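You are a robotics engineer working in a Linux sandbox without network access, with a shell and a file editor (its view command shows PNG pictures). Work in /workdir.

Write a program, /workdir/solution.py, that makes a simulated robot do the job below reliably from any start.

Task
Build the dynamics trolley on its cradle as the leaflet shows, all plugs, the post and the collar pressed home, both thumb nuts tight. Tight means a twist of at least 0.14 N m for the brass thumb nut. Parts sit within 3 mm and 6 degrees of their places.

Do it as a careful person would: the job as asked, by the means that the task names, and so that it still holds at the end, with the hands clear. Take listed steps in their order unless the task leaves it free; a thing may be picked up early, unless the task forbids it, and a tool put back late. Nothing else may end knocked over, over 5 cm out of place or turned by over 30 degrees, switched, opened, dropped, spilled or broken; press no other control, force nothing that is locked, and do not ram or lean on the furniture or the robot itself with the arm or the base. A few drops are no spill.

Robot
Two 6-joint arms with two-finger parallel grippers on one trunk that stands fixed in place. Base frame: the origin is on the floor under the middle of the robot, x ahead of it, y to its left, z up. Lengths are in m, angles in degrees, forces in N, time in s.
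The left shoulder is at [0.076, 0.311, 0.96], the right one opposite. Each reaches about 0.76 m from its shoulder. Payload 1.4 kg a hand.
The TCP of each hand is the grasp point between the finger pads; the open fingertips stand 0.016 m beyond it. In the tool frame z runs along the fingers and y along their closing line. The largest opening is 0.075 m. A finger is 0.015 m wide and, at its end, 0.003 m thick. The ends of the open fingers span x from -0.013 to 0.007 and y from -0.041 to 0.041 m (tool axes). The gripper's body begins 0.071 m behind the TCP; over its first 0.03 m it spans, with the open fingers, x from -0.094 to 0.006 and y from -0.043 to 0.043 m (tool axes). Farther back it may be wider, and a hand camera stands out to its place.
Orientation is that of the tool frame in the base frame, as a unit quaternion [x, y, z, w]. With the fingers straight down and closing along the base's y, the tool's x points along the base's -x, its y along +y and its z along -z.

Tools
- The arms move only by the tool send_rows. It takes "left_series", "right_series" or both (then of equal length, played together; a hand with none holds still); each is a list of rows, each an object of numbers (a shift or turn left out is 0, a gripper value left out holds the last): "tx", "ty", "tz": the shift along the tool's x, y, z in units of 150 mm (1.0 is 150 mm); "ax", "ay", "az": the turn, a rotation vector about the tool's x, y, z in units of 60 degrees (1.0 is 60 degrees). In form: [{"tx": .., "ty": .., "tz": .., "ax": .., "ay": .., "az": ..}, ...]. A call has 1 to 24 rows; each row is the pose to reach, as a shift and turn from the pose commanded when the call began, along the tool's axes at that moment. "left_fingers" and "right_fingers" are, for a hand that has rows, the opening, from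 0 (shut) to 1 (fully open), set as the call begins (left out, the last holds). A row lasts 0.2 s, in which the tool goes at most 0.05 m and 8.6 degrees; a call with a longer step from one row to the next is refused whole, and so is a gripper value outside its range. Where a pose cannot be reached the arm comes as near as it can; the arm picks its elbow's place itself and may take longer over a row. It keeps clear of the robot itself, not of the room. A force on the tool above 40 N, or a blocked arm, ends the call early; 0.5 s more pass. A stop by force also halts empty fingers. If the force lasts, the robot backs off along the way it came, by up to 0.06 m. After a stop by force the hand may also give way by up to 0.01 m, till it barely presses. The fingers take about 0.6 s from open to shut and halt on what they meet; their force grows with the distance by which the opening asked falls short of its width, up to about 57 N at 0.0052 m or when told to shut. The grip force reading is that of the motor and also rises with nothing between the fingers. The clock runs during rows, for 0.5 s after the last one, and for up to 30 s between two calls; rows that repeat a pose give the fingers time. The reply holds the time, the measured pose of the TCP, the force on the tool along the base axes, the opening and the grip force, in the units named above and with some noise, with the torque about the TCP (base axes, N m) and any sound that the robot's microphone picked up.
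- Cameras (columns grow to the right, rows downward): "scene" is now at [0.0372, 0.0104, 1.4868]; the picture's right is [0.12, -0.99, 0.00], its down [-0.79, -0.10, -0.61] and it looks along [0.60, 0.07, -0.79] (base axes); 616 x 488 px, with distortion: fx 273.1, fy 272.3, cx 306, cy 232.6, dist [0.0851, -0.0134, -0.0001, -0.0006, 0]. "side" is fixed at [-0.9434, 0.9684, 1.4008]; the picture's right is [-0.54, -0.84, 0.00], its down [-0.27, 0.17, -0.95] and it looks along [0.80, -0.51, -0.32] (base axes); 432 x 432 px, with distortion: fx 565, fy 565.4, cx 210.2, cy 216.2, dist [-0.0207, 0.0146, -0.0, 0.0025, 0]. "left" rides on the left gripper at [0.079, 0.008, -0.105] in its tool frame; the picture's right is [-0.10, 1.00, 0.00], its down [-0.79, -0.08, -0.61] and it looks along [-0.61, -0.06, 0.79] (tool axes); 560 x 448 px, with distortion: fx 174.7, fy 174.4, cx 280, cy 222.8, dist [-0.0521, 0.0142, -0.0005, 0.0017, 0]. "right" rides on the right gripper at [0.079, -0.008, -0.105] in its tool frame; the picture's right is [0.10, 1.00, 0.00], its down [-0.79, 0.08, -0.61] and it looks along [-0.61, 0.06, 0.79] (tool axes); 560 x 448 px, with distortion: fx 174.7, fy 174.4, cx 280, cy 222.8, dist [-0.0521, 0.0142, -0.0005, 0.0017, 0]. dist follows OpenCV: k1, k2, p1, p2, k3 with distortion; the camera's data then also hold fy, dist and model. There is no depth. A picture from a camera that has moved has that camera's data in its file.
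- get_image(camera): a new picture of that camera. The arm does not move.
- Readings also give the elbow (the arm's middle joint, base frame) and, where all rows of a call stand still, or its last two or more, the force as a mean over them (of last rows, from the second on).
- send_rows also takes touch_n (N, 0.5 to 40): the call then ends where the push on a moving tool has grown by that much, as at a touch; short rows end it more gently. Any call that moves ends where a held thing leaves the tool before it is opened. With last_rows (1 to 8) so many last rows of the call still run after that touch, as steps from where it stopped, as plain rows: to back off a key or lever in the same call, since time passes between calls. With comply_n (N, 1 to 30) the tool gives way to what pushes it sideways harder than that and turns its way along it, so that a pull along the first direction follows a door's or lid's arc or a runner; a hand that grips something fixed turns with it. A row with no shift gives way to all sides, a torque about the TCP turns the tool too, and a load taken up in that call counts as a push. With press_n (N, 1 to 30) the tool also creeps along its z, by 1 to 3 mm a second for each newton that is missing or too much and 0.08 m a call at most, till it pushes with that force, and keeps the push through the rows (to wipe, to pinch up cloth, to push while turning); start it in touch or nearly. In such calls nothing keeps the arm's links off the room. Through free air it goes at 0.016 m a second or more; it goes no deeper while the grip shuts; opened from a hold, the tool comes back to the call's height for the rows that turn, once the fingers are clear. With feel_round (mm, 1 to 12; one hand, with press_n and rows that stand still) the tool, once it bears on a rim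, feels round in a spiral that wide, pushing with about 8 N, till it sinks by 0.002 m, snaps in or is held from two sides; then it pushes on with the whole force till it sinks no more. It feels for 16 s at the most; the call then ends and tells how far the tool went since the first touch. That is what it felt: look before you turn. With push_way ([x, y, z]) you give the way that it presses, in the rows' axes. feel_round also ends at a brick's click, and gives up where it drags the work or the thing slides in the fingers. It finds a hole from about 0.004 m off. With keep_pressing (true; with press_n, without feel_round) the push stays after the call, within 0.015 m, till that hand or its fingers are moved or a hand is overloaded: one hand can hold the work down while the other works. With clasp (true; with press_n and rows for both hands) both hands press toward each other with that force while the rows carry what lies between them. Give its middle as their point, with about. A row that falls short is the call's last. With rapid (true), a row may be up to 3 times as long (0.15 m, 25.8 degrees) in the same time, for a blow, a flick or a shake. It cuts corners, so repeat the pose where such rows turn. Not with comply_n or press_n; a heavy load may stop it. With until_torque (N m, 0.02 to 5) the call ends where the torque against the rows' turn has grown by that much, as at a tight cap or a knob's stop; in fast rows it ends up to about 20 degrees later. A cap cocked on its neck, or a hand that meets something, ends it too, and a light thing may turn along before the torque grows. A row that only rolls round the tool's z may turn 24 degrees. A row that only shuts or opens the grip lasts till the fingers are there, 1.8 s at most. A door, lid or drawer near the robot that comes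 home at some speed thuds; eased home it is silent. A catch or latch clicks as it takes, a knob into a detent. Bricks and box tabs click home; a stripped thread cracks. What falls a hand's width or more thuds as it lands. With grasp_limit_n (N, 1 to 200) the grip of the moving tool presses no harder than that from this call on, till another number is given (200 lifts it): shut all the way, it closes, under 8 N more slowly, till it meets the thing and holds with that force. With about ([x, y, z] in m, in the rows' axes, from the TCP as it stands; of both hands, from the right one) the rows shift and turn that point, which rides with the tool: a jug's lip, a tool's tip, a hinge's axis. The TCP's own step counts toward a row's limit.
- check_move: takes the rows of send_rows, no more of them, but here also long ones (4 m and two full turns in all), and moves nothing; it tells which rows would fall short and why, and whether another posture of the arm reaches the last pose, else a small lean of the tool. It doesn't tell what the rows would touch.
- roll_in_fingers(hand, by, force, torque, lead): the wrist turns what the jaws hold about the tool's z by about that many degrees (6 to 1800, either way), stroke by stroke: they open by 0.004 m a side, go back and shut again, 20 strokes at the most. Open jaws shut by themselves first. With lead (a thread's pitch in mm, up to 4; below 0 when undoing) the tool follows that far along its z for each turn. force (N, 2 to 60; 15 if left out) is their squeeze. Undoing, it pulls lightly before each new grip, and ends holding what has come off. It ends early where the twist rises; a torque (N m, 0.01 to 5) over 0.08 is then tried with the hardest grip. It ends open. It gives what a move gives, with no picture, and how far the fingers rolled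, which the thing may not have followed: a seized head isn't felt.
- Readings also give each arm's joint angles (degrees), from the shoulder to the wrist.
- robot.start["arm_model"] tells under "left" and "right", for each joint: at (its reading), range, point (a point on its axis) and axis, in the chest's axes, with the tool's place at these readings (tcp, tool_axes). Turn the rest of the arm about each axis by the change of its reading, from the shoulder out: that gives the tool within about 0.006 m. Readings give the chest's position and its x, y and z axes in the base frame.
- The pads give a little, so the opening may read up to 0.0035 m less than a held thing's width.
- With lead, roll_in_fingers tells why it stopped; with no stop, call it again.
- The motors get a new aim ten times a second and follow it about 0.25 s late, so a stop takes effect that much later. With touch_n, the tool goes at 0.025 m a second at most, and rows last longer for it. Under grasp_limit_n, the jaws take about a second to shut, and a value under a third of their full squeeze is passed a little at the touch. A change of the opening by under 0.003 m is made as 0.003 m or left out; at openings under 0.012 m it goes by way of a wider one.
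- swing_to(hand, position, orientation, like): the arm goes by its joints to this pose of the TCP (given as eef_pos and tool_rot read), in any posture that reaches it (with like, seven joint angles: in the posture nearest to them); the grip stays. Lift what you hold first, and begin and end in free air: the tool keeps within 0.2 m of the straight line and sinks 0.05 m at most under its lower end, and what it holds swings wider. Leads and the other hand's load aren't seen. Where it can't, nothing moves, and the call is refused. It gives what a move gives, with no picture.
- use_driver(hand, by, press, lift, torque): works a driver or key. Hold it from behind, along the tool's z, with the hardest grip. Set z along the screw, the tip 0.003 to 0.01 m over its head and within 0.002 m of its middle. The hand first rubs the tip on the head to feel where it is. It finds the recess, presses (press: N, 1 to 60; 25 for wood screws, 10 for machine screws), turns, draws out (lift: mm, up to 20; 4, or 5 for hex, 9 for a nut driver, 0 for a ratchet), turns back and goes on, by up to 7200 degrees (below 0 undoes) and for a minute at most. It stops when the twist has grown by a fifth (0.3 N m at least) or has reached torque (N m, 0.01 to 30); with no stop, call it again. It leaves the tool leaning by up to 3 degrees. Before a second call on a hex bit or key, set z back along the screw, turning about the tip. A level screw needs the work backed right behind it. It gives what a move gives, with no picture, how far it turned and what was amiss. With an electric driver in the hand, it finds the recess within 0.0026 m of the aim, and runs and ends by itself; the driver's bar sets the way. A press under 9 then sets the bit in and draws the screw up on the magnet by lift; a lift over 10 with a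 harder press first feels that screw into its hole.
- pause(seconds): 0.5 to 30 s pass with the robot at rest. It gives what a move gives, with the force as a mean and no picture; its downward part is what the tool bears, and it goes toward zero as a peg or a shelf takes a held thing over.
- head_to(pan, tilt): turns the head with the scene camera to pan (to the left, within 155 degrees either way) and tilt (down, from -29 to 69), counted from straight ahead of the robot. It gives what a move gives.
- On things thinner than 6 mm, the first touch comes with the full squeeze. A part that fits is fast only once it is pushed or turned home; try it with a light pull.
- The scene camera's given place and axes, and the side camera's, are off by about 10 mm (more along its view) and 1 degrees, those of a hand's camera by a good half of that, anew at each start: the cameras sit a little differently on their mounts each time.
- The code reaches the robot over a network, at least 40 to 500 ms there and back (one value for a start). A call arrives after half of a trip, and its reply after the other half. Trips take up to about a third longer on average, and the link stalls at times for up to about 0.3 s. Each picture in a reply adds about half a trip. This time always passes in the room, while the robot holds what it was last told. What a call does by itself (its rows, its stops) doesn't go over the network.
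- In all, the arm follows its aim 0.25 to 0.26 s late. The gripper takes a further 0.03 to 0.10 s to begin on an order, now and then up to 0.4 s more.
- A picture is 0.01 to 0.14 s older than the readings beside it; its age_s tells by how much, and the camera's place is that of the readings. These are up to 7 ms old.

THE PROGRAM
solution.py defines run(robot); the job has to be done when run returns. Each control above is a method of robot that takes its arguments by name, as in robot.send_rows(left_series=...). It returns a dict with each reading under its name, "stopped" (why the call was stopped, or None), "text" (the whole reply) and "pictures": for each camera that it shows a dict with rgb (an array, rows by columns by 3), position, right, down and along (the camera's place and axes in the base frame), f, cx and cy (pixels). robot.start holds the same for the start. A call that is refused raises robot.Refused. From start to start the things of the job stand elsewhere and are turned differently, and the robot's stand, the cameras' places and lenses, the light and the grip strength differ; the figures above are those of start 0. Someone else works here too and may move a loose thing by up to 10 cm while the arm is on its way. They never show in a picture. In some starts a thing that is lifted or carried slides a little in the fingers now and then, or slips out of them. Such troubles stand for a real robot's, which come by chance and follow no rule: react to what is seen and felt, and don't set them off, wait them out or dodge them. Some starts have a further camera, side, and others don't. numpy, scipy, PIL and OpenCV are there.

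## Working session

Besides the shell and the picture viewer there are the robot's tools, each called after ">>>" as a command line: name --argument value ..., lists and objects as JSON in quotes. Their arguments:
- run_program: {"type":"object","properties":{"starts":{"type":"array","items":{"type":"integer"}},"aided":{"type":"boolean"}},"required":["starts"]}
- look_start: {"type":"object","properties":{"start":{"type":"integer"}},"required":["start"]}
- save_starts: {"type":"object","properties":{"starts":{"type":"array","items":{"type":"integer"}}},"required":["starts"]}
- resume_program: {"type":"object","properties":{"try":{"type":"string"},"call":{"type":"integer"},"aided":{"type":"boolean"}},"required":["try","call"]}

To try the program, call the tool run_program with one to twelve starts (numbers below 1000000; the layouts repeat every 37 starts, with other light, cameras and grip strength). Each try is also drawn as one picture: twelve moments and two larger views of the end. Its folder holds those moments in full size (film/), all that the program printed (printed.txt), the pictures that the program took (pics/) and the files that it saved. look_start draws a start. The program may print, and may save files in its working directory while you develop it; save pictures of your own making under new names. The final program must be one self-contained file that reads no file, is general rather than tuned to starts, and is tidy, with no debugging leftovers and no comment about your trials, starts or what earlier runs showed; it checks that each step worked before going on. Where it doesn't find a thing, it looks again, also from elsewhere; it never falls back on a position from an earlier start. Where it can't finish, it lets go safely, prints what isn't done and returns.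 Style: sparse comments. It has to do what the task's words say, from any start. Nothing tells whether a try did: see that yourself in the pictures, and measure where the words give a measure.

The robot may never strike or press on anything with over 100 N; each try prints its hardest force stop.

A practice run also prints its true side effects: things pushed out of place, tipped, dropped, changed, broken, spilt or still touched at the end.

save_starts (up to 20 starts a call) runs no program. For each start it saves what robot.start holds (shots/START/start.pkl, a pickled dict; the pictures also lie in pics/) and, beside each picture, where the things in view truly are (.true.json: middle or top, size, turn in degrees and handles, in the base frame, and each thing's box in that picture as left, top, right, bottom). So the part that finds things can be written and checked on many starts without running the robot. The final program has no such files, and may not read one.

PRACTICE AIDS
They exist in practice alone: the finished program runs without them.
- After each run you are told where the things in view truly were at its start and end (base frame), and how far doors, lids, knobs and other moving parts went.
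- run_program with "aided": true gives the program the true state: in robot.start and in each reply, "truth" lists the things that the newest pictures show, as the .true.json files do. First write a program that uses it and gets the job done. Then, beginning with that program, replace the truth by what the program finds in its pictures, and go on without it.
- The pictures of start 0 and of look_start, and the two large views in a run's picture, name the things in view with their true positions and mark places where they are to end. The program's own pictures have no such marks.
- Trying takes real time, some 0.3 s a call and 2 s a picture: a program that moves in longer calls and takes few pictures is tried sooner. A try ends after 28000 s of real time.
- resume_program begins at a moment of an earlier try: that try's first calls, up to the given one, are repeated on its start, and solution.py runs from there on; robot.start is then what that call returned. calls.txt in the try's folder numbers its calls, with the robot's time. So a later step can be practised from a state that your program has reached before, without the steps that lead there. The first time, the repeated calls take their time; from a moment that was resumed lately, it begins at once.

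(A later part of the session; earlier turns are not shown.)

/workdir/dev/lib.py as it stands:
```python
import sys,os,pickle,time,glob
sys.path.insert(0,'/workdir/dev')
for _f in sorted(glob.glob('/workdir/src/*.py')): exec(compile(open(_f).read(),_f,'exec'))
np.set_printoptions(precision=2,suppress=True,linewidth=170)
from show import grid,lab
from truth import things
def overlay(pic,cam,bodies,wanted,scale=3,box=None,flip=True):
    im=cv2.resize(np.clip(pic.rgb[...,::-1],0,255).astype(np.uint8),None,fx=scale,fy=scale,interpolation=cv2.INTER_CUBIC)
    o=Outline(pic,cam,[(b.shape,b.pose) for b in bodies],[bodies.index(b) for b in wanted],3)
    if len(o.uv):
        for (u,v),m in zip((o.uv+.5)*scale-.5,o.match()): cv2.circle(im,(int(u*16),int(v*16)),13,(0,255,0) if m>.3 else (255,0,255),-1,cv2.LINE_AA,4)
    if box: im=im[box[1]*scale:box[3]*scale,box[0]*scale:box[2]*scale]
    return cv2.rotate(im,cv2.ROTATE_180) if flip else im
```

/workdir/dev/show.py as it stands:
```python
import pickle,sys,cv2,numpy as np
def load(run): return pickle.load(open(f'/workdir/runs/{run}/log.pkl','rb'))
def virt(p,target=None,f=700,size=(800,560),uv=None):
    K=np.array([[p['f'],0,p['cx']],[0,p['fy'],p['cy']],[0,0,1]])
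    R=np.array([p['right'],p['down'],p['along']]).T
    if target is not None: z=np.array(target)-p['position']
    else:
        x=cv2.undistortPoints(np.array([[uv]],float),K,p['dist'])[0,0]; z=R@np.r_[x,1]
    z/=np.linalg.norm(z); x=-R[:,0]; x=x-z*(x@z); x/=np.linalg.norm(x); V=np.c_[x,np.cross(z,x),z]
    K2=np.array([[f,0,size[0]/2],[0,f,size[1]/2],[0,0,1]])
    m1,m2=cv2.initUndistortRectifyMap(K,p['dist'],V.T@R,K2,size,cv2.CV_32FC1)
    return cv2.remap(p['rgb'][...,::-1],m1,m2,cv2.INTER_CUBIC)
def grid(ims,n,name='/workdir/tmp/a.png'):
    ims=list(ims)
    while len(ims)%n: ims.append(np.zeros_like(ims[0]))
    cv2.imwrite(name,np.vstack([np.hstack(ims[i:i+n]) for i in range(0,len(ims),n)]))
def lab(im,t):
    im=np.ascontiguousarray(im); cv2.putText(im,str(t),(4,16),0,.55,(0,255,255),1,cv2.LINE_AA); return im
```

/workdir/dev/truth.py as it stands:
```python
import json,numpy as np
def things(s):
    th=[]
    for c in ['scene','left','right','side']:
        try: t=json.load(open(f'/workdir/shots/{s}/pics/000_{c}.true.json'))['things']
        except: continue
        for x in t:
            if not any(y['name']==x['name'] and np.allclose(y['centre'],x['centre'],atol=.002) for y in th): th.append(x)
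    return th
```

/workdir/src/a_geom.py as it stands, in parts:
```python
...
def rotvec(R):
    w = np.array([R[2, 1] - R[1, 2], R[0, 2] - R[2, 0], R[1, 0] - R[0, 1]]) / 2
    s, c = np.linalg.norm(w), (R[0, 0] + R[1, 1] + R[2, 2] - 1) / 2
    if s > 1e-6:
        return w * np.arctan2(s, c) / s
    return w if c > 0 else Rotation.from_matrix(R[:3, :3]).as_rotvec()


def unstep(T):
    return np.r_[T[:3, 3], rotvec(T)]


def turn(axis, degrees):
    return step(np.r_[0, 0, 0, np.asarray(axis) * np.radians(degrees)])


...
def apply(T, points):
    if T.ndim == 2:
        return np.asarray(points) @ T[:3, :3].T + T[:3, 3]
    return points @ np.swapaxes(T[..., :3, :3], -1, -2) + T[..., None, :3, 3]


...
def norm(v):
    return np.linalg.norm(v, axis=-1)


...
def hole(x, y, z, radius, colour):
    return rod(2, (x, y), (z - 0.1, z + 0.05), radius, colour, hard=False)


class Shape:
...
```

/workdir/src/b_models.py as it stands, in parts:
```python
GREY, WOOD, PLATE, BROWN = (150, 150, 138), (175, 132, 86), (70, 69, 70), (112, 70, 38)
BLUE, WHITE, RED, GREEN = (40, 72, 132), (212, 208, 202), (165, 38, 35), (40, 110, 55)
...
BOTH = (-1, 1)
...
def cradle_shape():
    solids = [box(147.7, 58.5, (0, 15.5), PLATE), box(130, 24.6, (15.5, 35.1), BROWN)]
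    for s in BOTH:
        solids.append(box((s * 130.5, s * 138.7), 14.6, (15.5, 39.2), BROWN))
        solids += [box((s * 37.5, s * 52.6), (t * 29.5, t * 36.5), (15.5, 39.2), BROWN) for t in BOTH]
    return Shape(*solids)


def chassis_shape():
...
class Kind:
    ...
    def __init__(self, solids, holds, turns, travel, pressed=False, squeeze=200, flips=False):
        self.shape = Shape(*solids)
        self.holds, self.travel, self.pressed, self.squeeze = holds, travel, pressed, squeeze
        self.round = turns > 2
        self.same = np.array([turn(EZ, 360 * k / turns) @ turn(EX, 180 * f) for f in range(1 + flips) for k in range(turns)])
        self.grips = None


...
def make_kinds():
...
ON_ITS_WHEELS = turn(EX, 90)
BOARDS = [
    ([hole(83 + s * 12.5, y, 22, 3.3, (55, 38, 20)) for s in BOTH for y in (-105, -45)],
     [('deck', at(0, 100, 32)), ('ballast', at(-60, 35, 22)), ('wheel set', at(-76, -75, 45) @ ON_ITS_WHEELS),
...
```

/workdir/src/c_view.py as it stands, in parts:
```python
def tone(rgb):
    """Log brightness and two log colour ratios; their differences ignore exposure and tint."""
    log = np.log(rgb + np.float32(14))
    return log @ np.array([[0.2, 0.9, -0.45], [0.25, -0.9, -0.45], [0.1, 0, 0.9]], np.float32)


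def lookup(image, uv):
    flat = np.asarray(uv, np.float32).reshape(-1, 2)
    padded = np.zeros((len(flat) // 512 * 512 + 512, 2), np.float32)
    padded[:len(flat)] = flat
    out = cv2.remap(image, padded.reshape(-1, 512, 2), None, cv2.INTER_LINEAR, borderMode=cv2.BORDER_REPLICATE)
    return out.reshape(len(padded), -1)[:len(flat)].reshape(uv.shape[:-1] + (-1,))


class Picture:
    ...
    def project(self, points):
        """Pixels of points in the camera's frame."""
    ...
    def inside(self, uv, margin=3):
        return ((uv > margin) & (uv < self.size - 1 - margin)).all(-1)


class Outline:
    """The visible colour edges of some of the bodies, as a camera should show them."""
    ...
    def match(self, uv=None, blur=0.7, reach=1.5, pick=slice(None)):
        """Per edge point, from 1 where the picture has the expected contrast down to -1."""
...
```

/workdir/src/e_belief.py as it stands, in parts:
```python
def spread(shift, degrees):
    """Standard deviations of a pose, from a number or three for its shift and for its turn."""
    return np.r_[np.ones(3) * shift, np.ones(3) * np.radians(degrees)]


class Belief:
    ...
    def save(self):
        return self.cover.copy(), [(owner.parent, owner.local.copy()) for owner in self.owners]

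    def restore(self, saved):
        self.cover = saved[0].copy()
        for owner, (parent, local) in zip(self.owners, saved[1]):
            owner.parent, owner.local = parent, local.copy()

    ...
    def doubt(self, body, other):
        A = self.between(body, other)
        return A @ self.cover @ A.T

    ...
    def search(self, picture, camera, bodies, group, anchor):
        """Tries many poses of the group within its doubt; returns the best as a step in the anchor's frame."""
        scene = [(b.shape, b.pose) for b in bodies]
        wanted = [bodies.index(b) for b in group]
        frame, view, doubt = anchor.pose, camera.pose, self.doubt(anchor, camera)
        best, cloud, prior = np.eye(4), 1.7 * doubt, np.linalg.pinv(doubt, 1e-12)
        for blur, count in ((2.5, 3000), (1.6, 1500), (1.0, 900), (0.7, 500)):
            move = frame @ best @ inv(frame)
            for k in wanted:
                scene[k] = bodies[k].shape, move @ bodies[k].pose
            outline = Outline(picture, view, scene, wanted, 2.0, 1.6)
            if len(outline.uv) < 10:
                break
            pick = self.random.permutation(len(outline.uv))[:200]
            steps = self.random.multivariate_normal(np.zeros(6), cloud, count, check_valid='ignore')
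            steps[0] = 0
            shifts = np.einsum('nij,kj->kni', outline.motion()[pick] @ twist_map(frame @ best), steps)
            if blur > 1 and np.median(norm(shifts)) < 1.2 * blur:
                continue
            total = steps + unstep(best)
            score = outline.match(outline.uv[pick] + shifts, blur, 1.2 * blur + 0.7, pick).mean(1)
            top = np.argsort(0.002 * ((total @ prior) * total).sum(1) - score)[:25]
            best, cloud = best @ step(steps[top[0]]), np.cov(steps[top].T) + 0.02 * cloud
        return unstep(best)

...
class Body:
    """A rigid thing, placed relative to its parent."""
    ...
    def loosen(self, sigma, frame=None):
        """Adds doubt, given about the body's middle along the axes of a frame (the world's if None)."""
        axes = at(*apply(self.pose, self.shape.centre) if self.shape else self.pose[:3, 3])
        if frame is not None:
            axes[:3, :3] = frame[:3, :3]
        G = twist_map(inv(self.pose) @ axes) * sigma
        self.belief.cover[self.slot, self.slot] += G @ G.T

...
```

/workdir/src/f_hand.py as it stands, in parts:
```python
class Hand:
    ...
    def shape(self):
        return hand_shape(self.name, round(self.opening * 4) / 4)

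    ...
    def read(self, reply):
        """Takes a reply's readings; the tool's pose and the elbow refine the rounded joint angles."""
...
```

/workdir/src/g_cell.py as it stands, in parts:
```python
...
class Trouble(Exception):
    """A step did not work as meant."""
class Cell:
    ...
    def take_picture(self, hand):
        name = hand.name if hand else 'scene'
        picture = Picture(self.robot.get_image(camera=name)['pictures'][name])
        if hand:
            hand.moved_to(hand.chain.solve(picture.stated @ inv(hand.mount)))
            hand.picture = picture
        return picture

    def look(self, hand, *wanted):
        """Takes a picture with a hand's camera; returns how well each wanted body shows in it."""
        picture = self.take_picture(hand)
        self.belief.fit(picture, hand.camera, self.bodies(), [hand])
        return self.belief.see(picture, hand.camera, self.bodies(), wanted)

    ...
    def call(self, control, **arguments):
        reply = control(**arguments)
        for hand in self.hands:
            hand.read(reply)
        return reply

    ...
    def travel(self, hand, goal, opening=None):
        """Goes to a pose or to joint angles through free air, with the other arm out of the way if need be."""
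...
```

View /workdir/tmp/a.png

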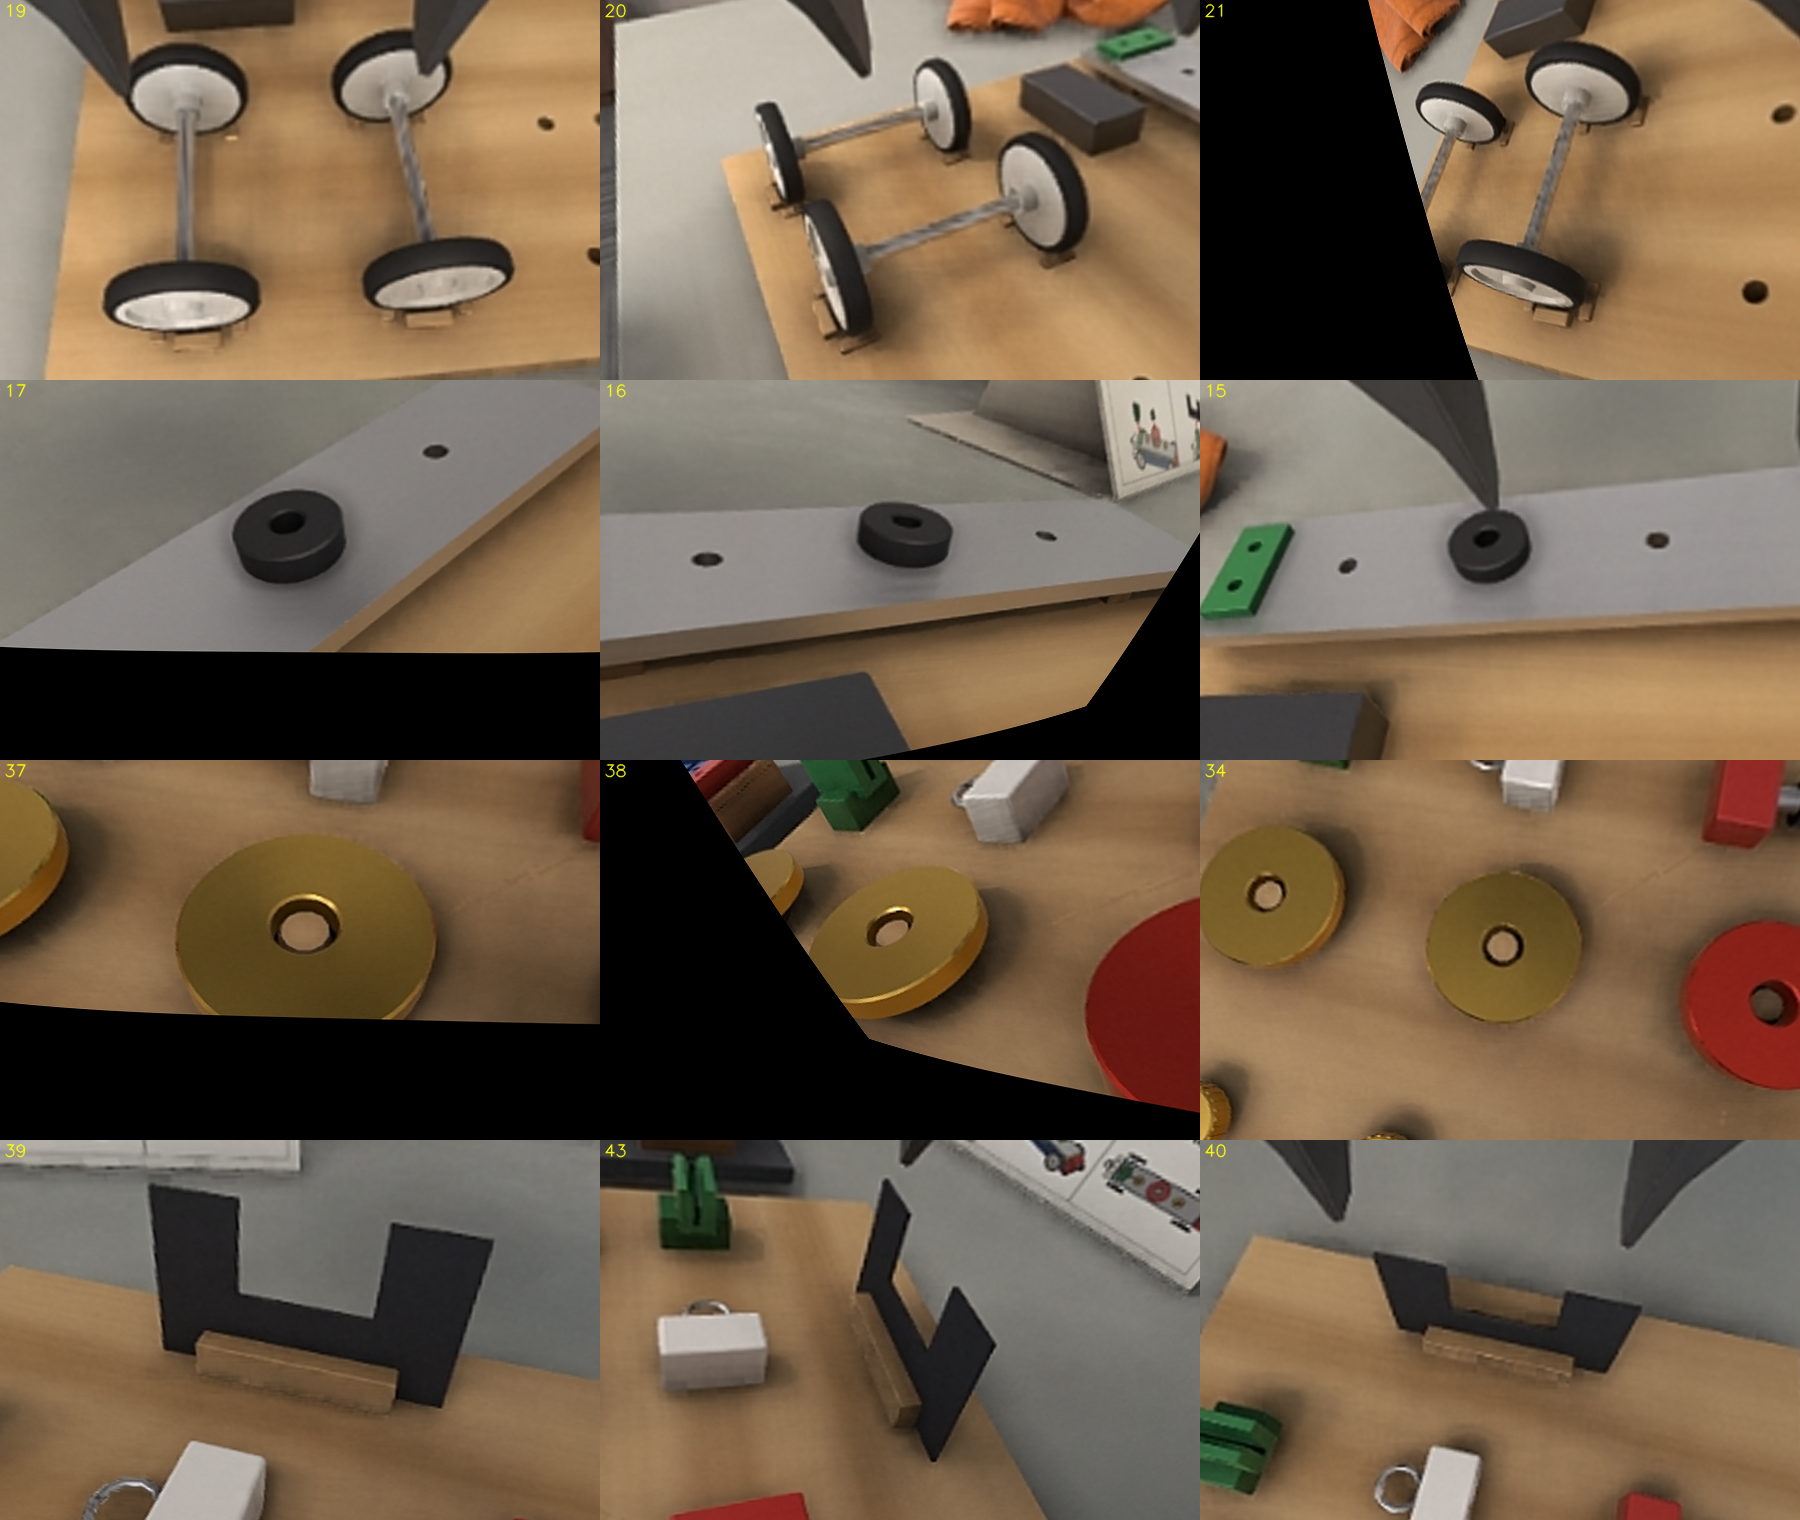

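```bash
cd /workdir; python3 - <<'E'
import re
p='src/b_models.py'; s=open(p).read()
s=s.replace('''BOARDS = [
    ([hole(83''','''BOARD = box(125, 140, (0, 22), WOOD)
BOARDS = [
    ([box((s * 60, s * 85), (76, 124), (22, 32), WOOD, drawn=False) for s in BOTH]
     + [hole(83''')
s=s.replace('''        self.grips = None
''','''        self.colour = solids[0].colour
        self.grips = None
''')
open(p,'w').write(s)
E
cat > src/h_find.py <<'E'
class Finder(Cell):
    """Finds the cradle, the boards and the parts."""

    HEAD_POSES = ((0, 52), (20, 48), (-20, 48), (0, 62))

    def __init__(self, robot):
        super().__init__(robot)
        self.kinds, self.parts, self.boards = make_kinds(), [], []
        self.cradle = self.add('cradle', cradle_shape(), self.table, np.eye(4))
        self.chassis = self.add('chassis', chassis_shape(), self.cradle, np.eye(4), (0.6, 0.6, 0.2), (0.1, 0.1, 0.5))
        for extras, places in BOARDS:
            board = self.add('board', Shape(BOARD, *extras), self.table, np.eye(4))
            self.boards.append(board)
            for name, place in places:
                kind = self.kinds[name]
                part = self.add(name, kind.shape, board, place, (0.6, 0.6, 0.3), (0.4, 0.4, 0.5))
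                part.kind, part.seated, part.found = kind, False, True
                self.parts.append(part)

    def add(self, name, shape, parent, local, shift=0, degrees=0):
        body = Body(self.belief, name, shape, parent, local, np.zeros(6))
        body.loosen(spread(shift, degrees))
        self.things.append(body)
        return body

    def family(self, body):
        return [body] + [member for child in self.things if child.parent is body for member in self.family(child)]

    def park(self):
        for hand in self.hands:
            if np.abs(hand.q - hand.home).max() > 0.1:
                self.travel(hand, hand.home)

    def overview(self, pan, tilt):
        self.call(self.robot.head_to, pan=pan, tilt=tilt)
        picture = self.take_picture(None)
        self.head.put(None, picture.stated, np.zeros(6))
        self.head.loosen(spread((8, 8, 15), 1.0), picture.stated)
        return picture

    def top_view(self, picture, camera, height):
        """Points in a level plane over the table, and their tones as under a neutral light."""
        grid = np.stack(np.meshgrid(np.arange(170, 900, 3.0), np.arange(-800, 800, 3.0), TABLE + height, indexing='ij'), -1)[:, :, 0]
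        local = apply(inv(camera.pose), grid)
        uv = picture.project(local)
        tones, seen = lookup(picture.tones(0.7), uv), picture.inside(uv) & (local[..., 2] > 0)
        middle = seen & (np.abs(grid[..., 0] - 520) < 220) & (np.abs(grid[..., 1]) < 650)
        tones = tones - np.median(tones[middle], 0) + tone(np.array(GREY))
        return grid, np.where(seen[..., None], tones, 9)

    @staticmethod
    def spots(grid, likeness, size, count):
        """The middles of the best patches of about that size."""
        score = cv2.GaussianBlur(likeness.astype(np.float32), (0, 0), size / 10)
        for _ in range(count):
            k = np.unravel_index(score.argmax(), score.shape)
            if score[k] > 0.08:
                yield grid[k]
            score[norm(grid - grid[k]) < size] = 0

    def guess(self, picture, camera, body, poses, reach, blur):
        """Puts the body at the pose that fits best, of these and their level shifts within reach; returns the fit."""
        bodies, best = self.bodies(), (-1.0, body.local)
        wanted = [bodies.index(b) for b in self.family(body)]
        for pose in poses:
            body.local = inv(body.parent.pose) @ pose
            outline = Outline(picture, camera.pose, [(b.shape, b.pose) for b in bodies], wanted, 2.5)
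            if len(outline.uv) >= 10:
                pick = self.belief.random.permutation(len(outline.uv))[:160]
                slope = outline.slope[pick, :, :2]
                line = np.linspace(-reach, reach, min(int(reach * np.median(norm(slope)) / blur) * 2 + 3, 31))
                shifts = np.array(list(itertools.product(line, line)))
                uv = outline.uv[pick] + np.einsum('nij,kj->kni', slope, shifts)
                score = outline.match(uv, blur, 1.2 * blur + 0.5, pick).sum(1) / (len(pick) + 10)
                if score.max() > best[0]:
                    best = score.max(), inv(body.parent.pose) @ at(*shifts[score.argmax()]) @ pose
        body.local = best[1]
        return best[0]

    def find_fixtures(self):
        fixtures = [(self.cradle, BLUE, 45, 150)] + [(board, WOOD, 22, 260) for board in self.boards]
        for pan, tilt in self.HEAD_POSES:
            picture, scores = self.overview(pan, tilt), []
            for body, *_ in fixtures:
                body.local = at(z=-2000)
            for body, colour, height, size in fixtures:
                grid, tones = self.top_view(picture, self.head, height)
                spots = self.spots(grid, likeness(tones, colour), size, 3)
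                poses = [at(x, y, TABLE) @ turn(EZ, yaw) for x, y, _ in spots for yaw in range(-138, -40, 6)]
                self.guess(picture, self.head, body, poses, 36, 1.6)
                self.guess(picture, self.head, body, [body.pose @ turn(EZ, yaw) for yaw in range(-4, 5, 2)], 9, 0.9)
                body.put(self.table, body.local, spread((25, 25, 0.2), (0.05, 0.05, 4)))
                saved = self.belief.save()
                scores.append(self.guess(picture, self.head, body, [body.pose], 3, 0.7))
                self.belief.restore(saved)
            if min(scores) > 0.25:
                return picture, scores
        raise Trouble('the cradle and the boards were not found')
E
python3 - <<'E'
p='/workdir/src/c_view.py'; s=open(p).read()
s=s.replace('''def lookup(''','''def likeness(tones, colour):
    return np.exp(-0.5 * (((tones - tone(np.array(colour))) / (0.25, 0.16, 0.22)) ** 2).sum(-1))


def lookup(''')
open(p,'w').write(s)
E
cat > tmp/f1.py <<'E'
exec(open('/workdir/dev/lib.py').read())
ims=[]
for s in (1,2):
    S=pickle.load(open(f'runs/011_start{s}/survey.pkl','rb'))
    class R:
        start=S['start']
        def head_to(self,**k): return S['read']
        def get_image(self,camera): return S['scene']
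    c=Finder(R()); t=time.time()
    pic,sc=c.find_fixtures(); print(sc,time.time()-t)
    for b in [c.cradle]+c.boards: print(b.pose[:3,3],np.degrees(rotvec(b.pose)))
    ims.append(overlay(pic,c.head.pose,c.bodies(),c.things,scale=4,box=(90,170,520,370),flip=False))
grid(ims,1)
E
python3 tmp/f1.py
```

```text
[np.float32(0.49297714), np.float32(0.57857543), np.float32(0.7051108)] 1.1847448348999023
[440.75 -38.75 740.  ] [  0.   0. -90.]
[411.25 311.25 740.  ] [  0.   0. -88.]
[ 409.   -352.25  740.  ] [  0.   0. -86.]
[np.float32(0.46574986), np.float32(0.46869293), np.float32(0.58399576)] 1.0886950492858887
[596.86  58.   740.  ] [  0.   0. -92.]
[605.86 398.71 740.  ] [  0.   0. -94.]
[ 522.5  -265.25  740.  ] [  0.   0. -94.]
```

View /workdir/tmp/a.png

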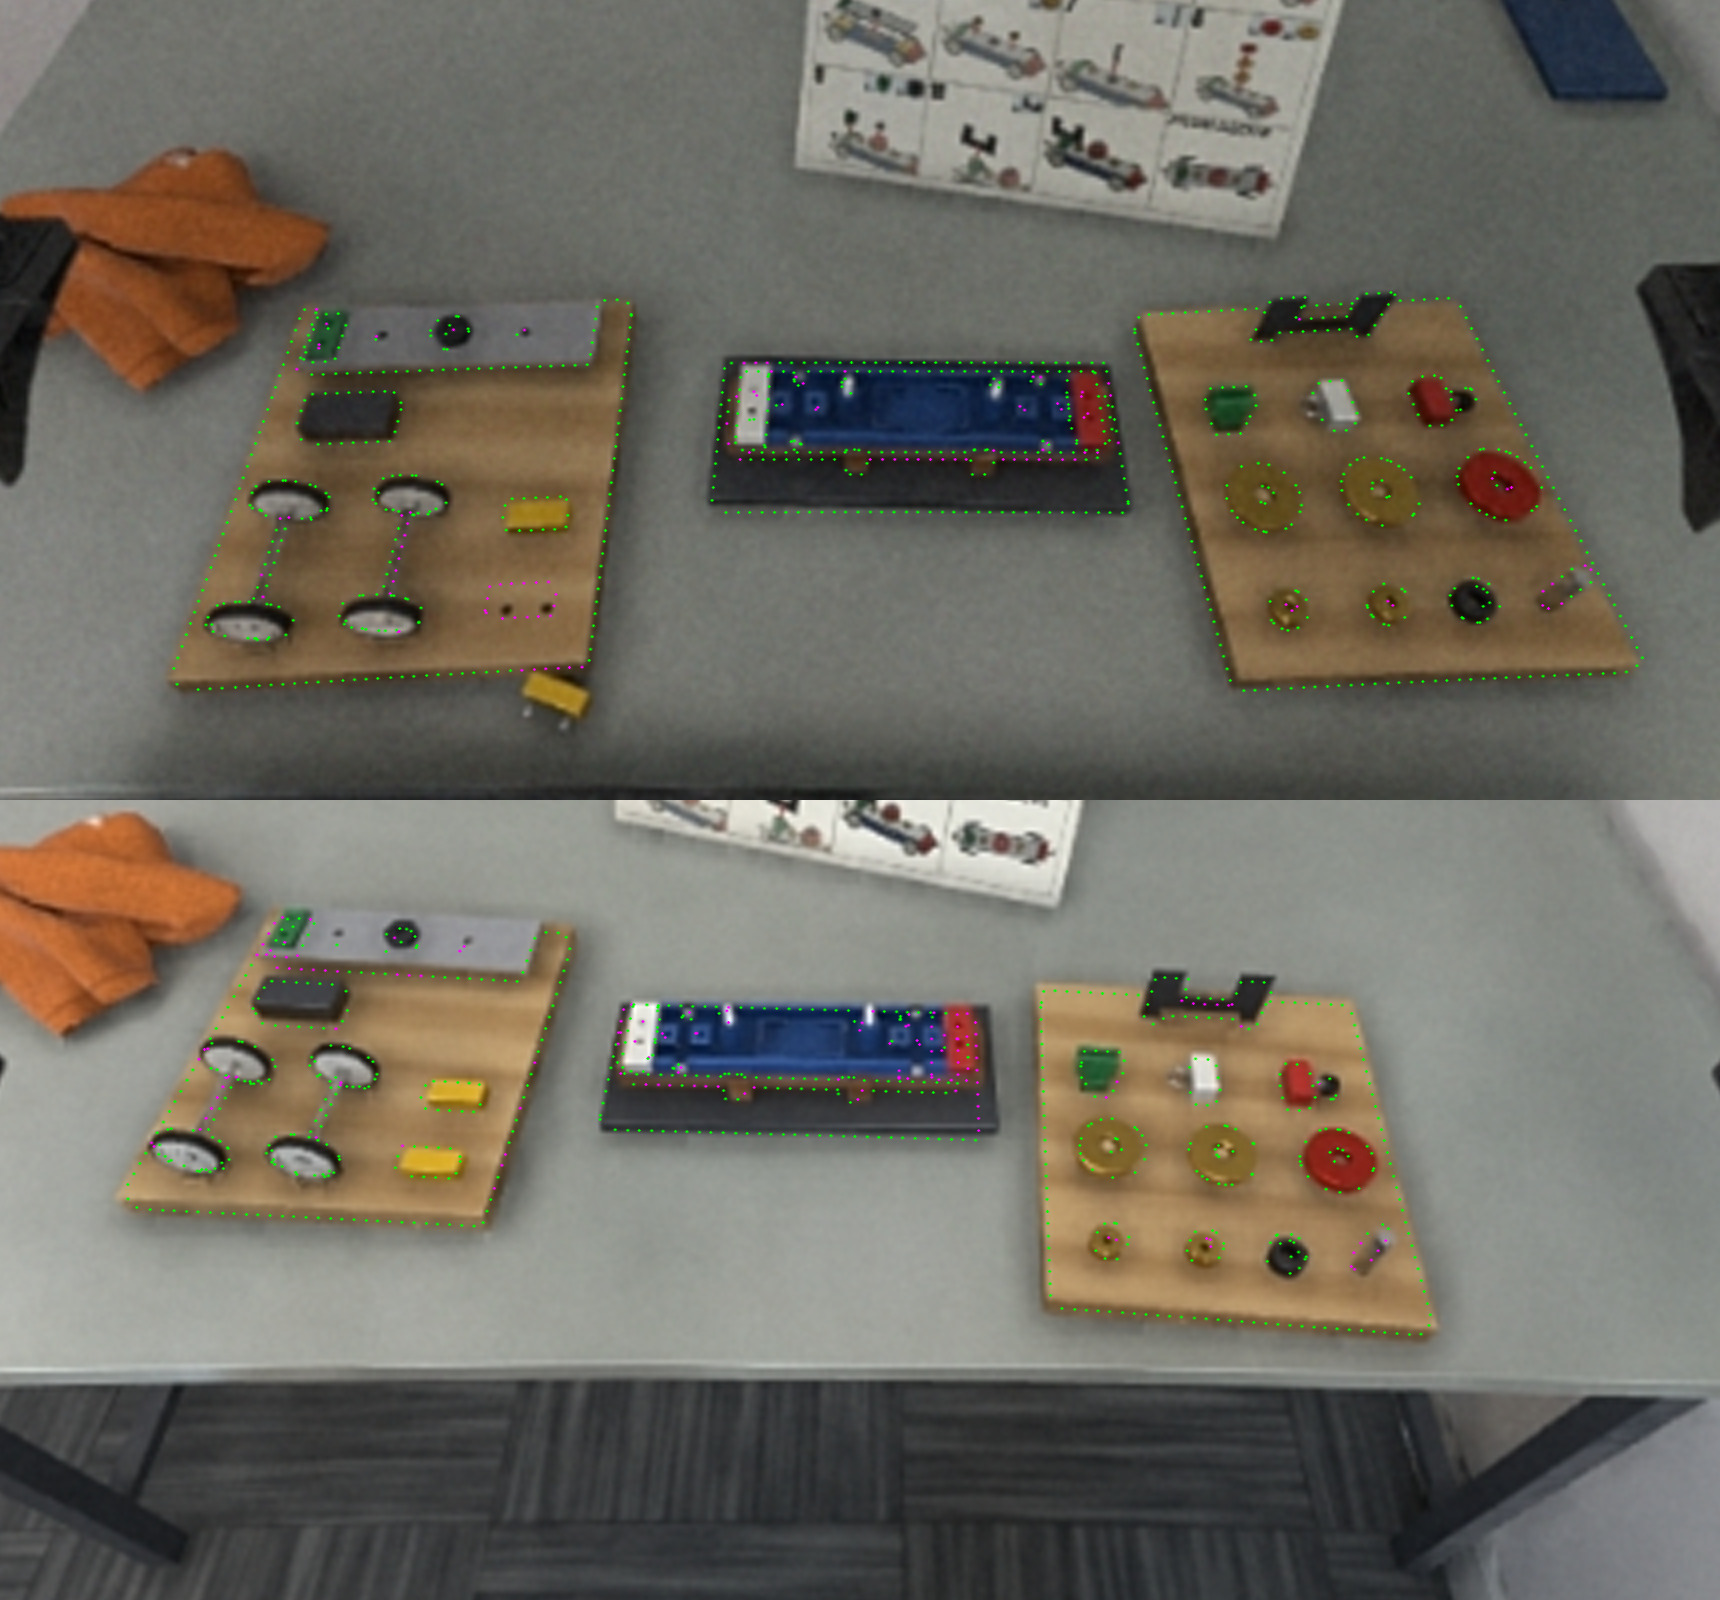

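```bash
cd /workdir; cat > tmp/f1.py <<'E'
exec(open('/workdir/dev/lib.py').read())
ims=[]
for s in (1,2):
    S=pickle.load(open(f'runs/011_start{s}/survey.pkl','rb'))
    class R:
        start=S['start']; nxt=S['scene']
        def head_to(self,**k): return S['read']
        def get_image(self,camera): return self.nxt
    r=R(); c=Finder(r); t=time.time()
    for h in c.hands: print(c.belief.fit(h.picture,h.camera,c.bodies(),[h]).values(), unstep(inv(h.mount)@h.camera.local))
    pic,sc=c.find_fixtures(); print(sc,time.time()-t)
    pr=lambda sc:print({b.name:round(float(v),2) for b,v in sc.items()},round(time.time()-t,2))
    pr(c.belief.see(pic,c.head,c.bodies(),c.things))
    for b in [c.cradle]+c.boards: print(b.pose[:3,3],np.degrees(rotvec(b.pose)))
    for (hn,rd,im),anchor in zip(S['pics'],c.boards+[c.cradle]):
        for h in c.hands: h.read(rd)
        h=c.hands[hn=='right']; r.nxt=im; t=time.time()
        pr(c.look(h,*c.family(anchor))); print(hn,np.degrees(h.error),np.sqrt(np.diag(c.belief.doubt(anchor,h))))
        ims.append(overlay(h.picture,h.camera.pose,c.bodies(),c.things+[h],scale=2,box=(90,0,470,300)))
    for x in S['scene']['truth']:
        p=np.array(x['centre'])*1000; b=min(c.parts,key=lambda b:norm(apply(b.pose,b.shape.centre)-p)); print(x['name'],b.name,apply(b.pose,b.shape.centre)-p)
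grid(ims,3)
E
python3 tmp/f1.py
```

```text
dict_values([np.float32(0.5318884)]) [-2.26 -0.49  0.13  0.   -0.   -0.  ]
dict_values([np.float32(0.6942393)]) [ -4.32   0.69 -13.43   0.    -0.     0.  ]
[np.float32(0.56554383), np.float32(0.54578316), np.float32(0.6882612)] 1.3546340465545654
{'cradle': 0.62, 'chassis': 0.67, 'board': 0.83, 'deck': 0.75, 'ballast': 0.6, 'wheel set': 0.63, 'keeper': -0.02, 'card': 0.75, 'clip': 0.72, 'tow eye': 0.85, 'buffer': 0.68, 'brass mass': 0.75, 'red mass': 0.86, 'nut': 0.68, 'collar': 0.79, 'post': 0.21} 1.75
[442.61 -44.   740.26] [ -0.01   0.01 -90.98]
[407.39 299.79 740.09] [ -0.01   0.   -88.13]
[ 411.66 -354.88  740.09] [  0.02  -0.   -86.31]
{'board': 0.78, 'deck': 0.78, 'ballast': 0.6, 'wheel set': 0.73, 'keeper': 0.66} 0.16
left [-0.32  0.24 -0.38  2.58  1.28  0.58] [0.27 0.66 0.43 0.   0.   0.  ]
{'board': 0.78, 'card': 0.83, 'clip': 0.64, 'tow eye': 0.79, 'buffer': 0.76, 'brass mass': 0.69, 'red mass': 0.82} 0.16
right [ 0.55 -0.81  0.56 -1.43 -0.22 -1.61] [0.28 0.7  0.44 0.   0.   0.  ]
{'cradle': 0.72, 'chassis': 0.74} 0.17
left [-1.    0.54 -0.39  3.42  1.72  1.28] [0.23 0.59 0.38 0.   0.   0.  ]
wheel set wheel set [-6.28  6.63 -0.01]
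wheel set wheel set [-4.37  6.5  -0.11]
ballast block ballast [-5.03  8.69  0.14]
trolley deck deck [-4.08  9.91  0.35]
brass mass brass mass [ 5.04  7.65 -0.42]
brass mass brass mass [ 6.59  7.79 -0.45]
red mass red mass [8.52 8.32 0.39]
timing card card [ 7.07 10.72  0.61]
axle keeper keeper [51.62 31.24 15.22]
brass thumb nut nut [6.11 5.89 0.22]
axle keeper keeper [-2.29  6.85 -0.06]
brass thumb nut nut [7.38 6.32 0.2 ]
mass post post [9.29 6.91 0.63]
grip collar collar [7.95 6.23 0.27]
card clip clip [5.35 9.42 0.13]
red buffer buffer [ 8.57  9.74 -0.14]
dict_values([np.float32(0.8946639)]) [ 1.43 -4.47 -8.98  0.   -0.   -0.  ]
dict_values([np.float32(0.7610924)]) [ 2.46  1.53  6.36 -0.    0.    0.01]
[np.float32(0.42862597), np.float32(0.47290537), np.float32(0.53174186)] 1.2454285621643066
{'cradle': 0.68, 'chassis': 0.67, 'board': 0.83, 'deck': 0.72, 'ballast': 0.6, 'wheel set': 0.66, 'keeper': 0.81, 'card': 0.76, 'clip': 0.7, 'tow eye': 0.86, 'buffer': 0.76, 'brass mass': 0.79, 'red mass': 0.88, 'nut': 0.74, 'collar': 0.8, 'post': 0.4} 1.65
[584.35  50.99 740.41] [  0.     0.02 -90.44]
[591.01 382.1  740.27] [ -0.    -0.03 -93.51]
[ 513.2  -252.67  740.26] [ -0.     0.01 -93.7 ]
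{'board': 0.74, 'deck': 0.72, 'ballast': 0.61, 'wheel set': 0.71, 'keeper': 0.64} 0.18
left [-0.25 -0.27 -0.1   0.28 -0.41  2.23] [0.39 0.68 0.45 0.   0.   0.  ]
{'board': 0.75, 'card': 0.75, 'clip': 0.57, 'tow eye': 0.76, 'buffer': 0.69, 'brass mass': 0.65, 'red mass': 0.8} 0.2
right [ 0.45 -0.22 -0.01  0.75  1.8   0.04] [0.24 0.58 0.39 0.   0.   0.  ]
{'cradle': 0.71, 'chassis': 0.72} 0.15
left [ 0.13  0.07 -0.02 -0.2   0.02  2.49] [0.36 0.67 0.47 0.   0.   0.  ]
wheel set wheel set [ 2.23 -2.18 -0.3 ]
wheel set wheel set [ 2.42 -3.46 -0.4 ]
ballast block ballast [ 3.82 -3.28  0.23]
trolley deck deck [ 3.9  -2.72  0.51]
brass mass brass mass [ 0.59 -2.89 -0.52]
brass mass brass mass [ 1.62 -2.61 -0.66]
red mass red mass [ 1.71 -2.18  0.38]
timing card card [ 1.69 -2.43  0.34]
axle keeper keeper [ 3.61 -3.68 -0.06]
brass thumb nut nut [ 1.78 -3.12  0.1 ]
axle keeper keeper [ 2.49 -2.46  0.07]
brass thumb nut nut [ 1.85 -2.79  0.11]
mass post post [ 1.35 -2.93  0.5 ]
grip collar collar [ 2.11 -2.78  0.08]
card clip clip [ 0.97 -2.22  0.03]
red buffer buffer [ 1.19 -2.21 -0.28]
```

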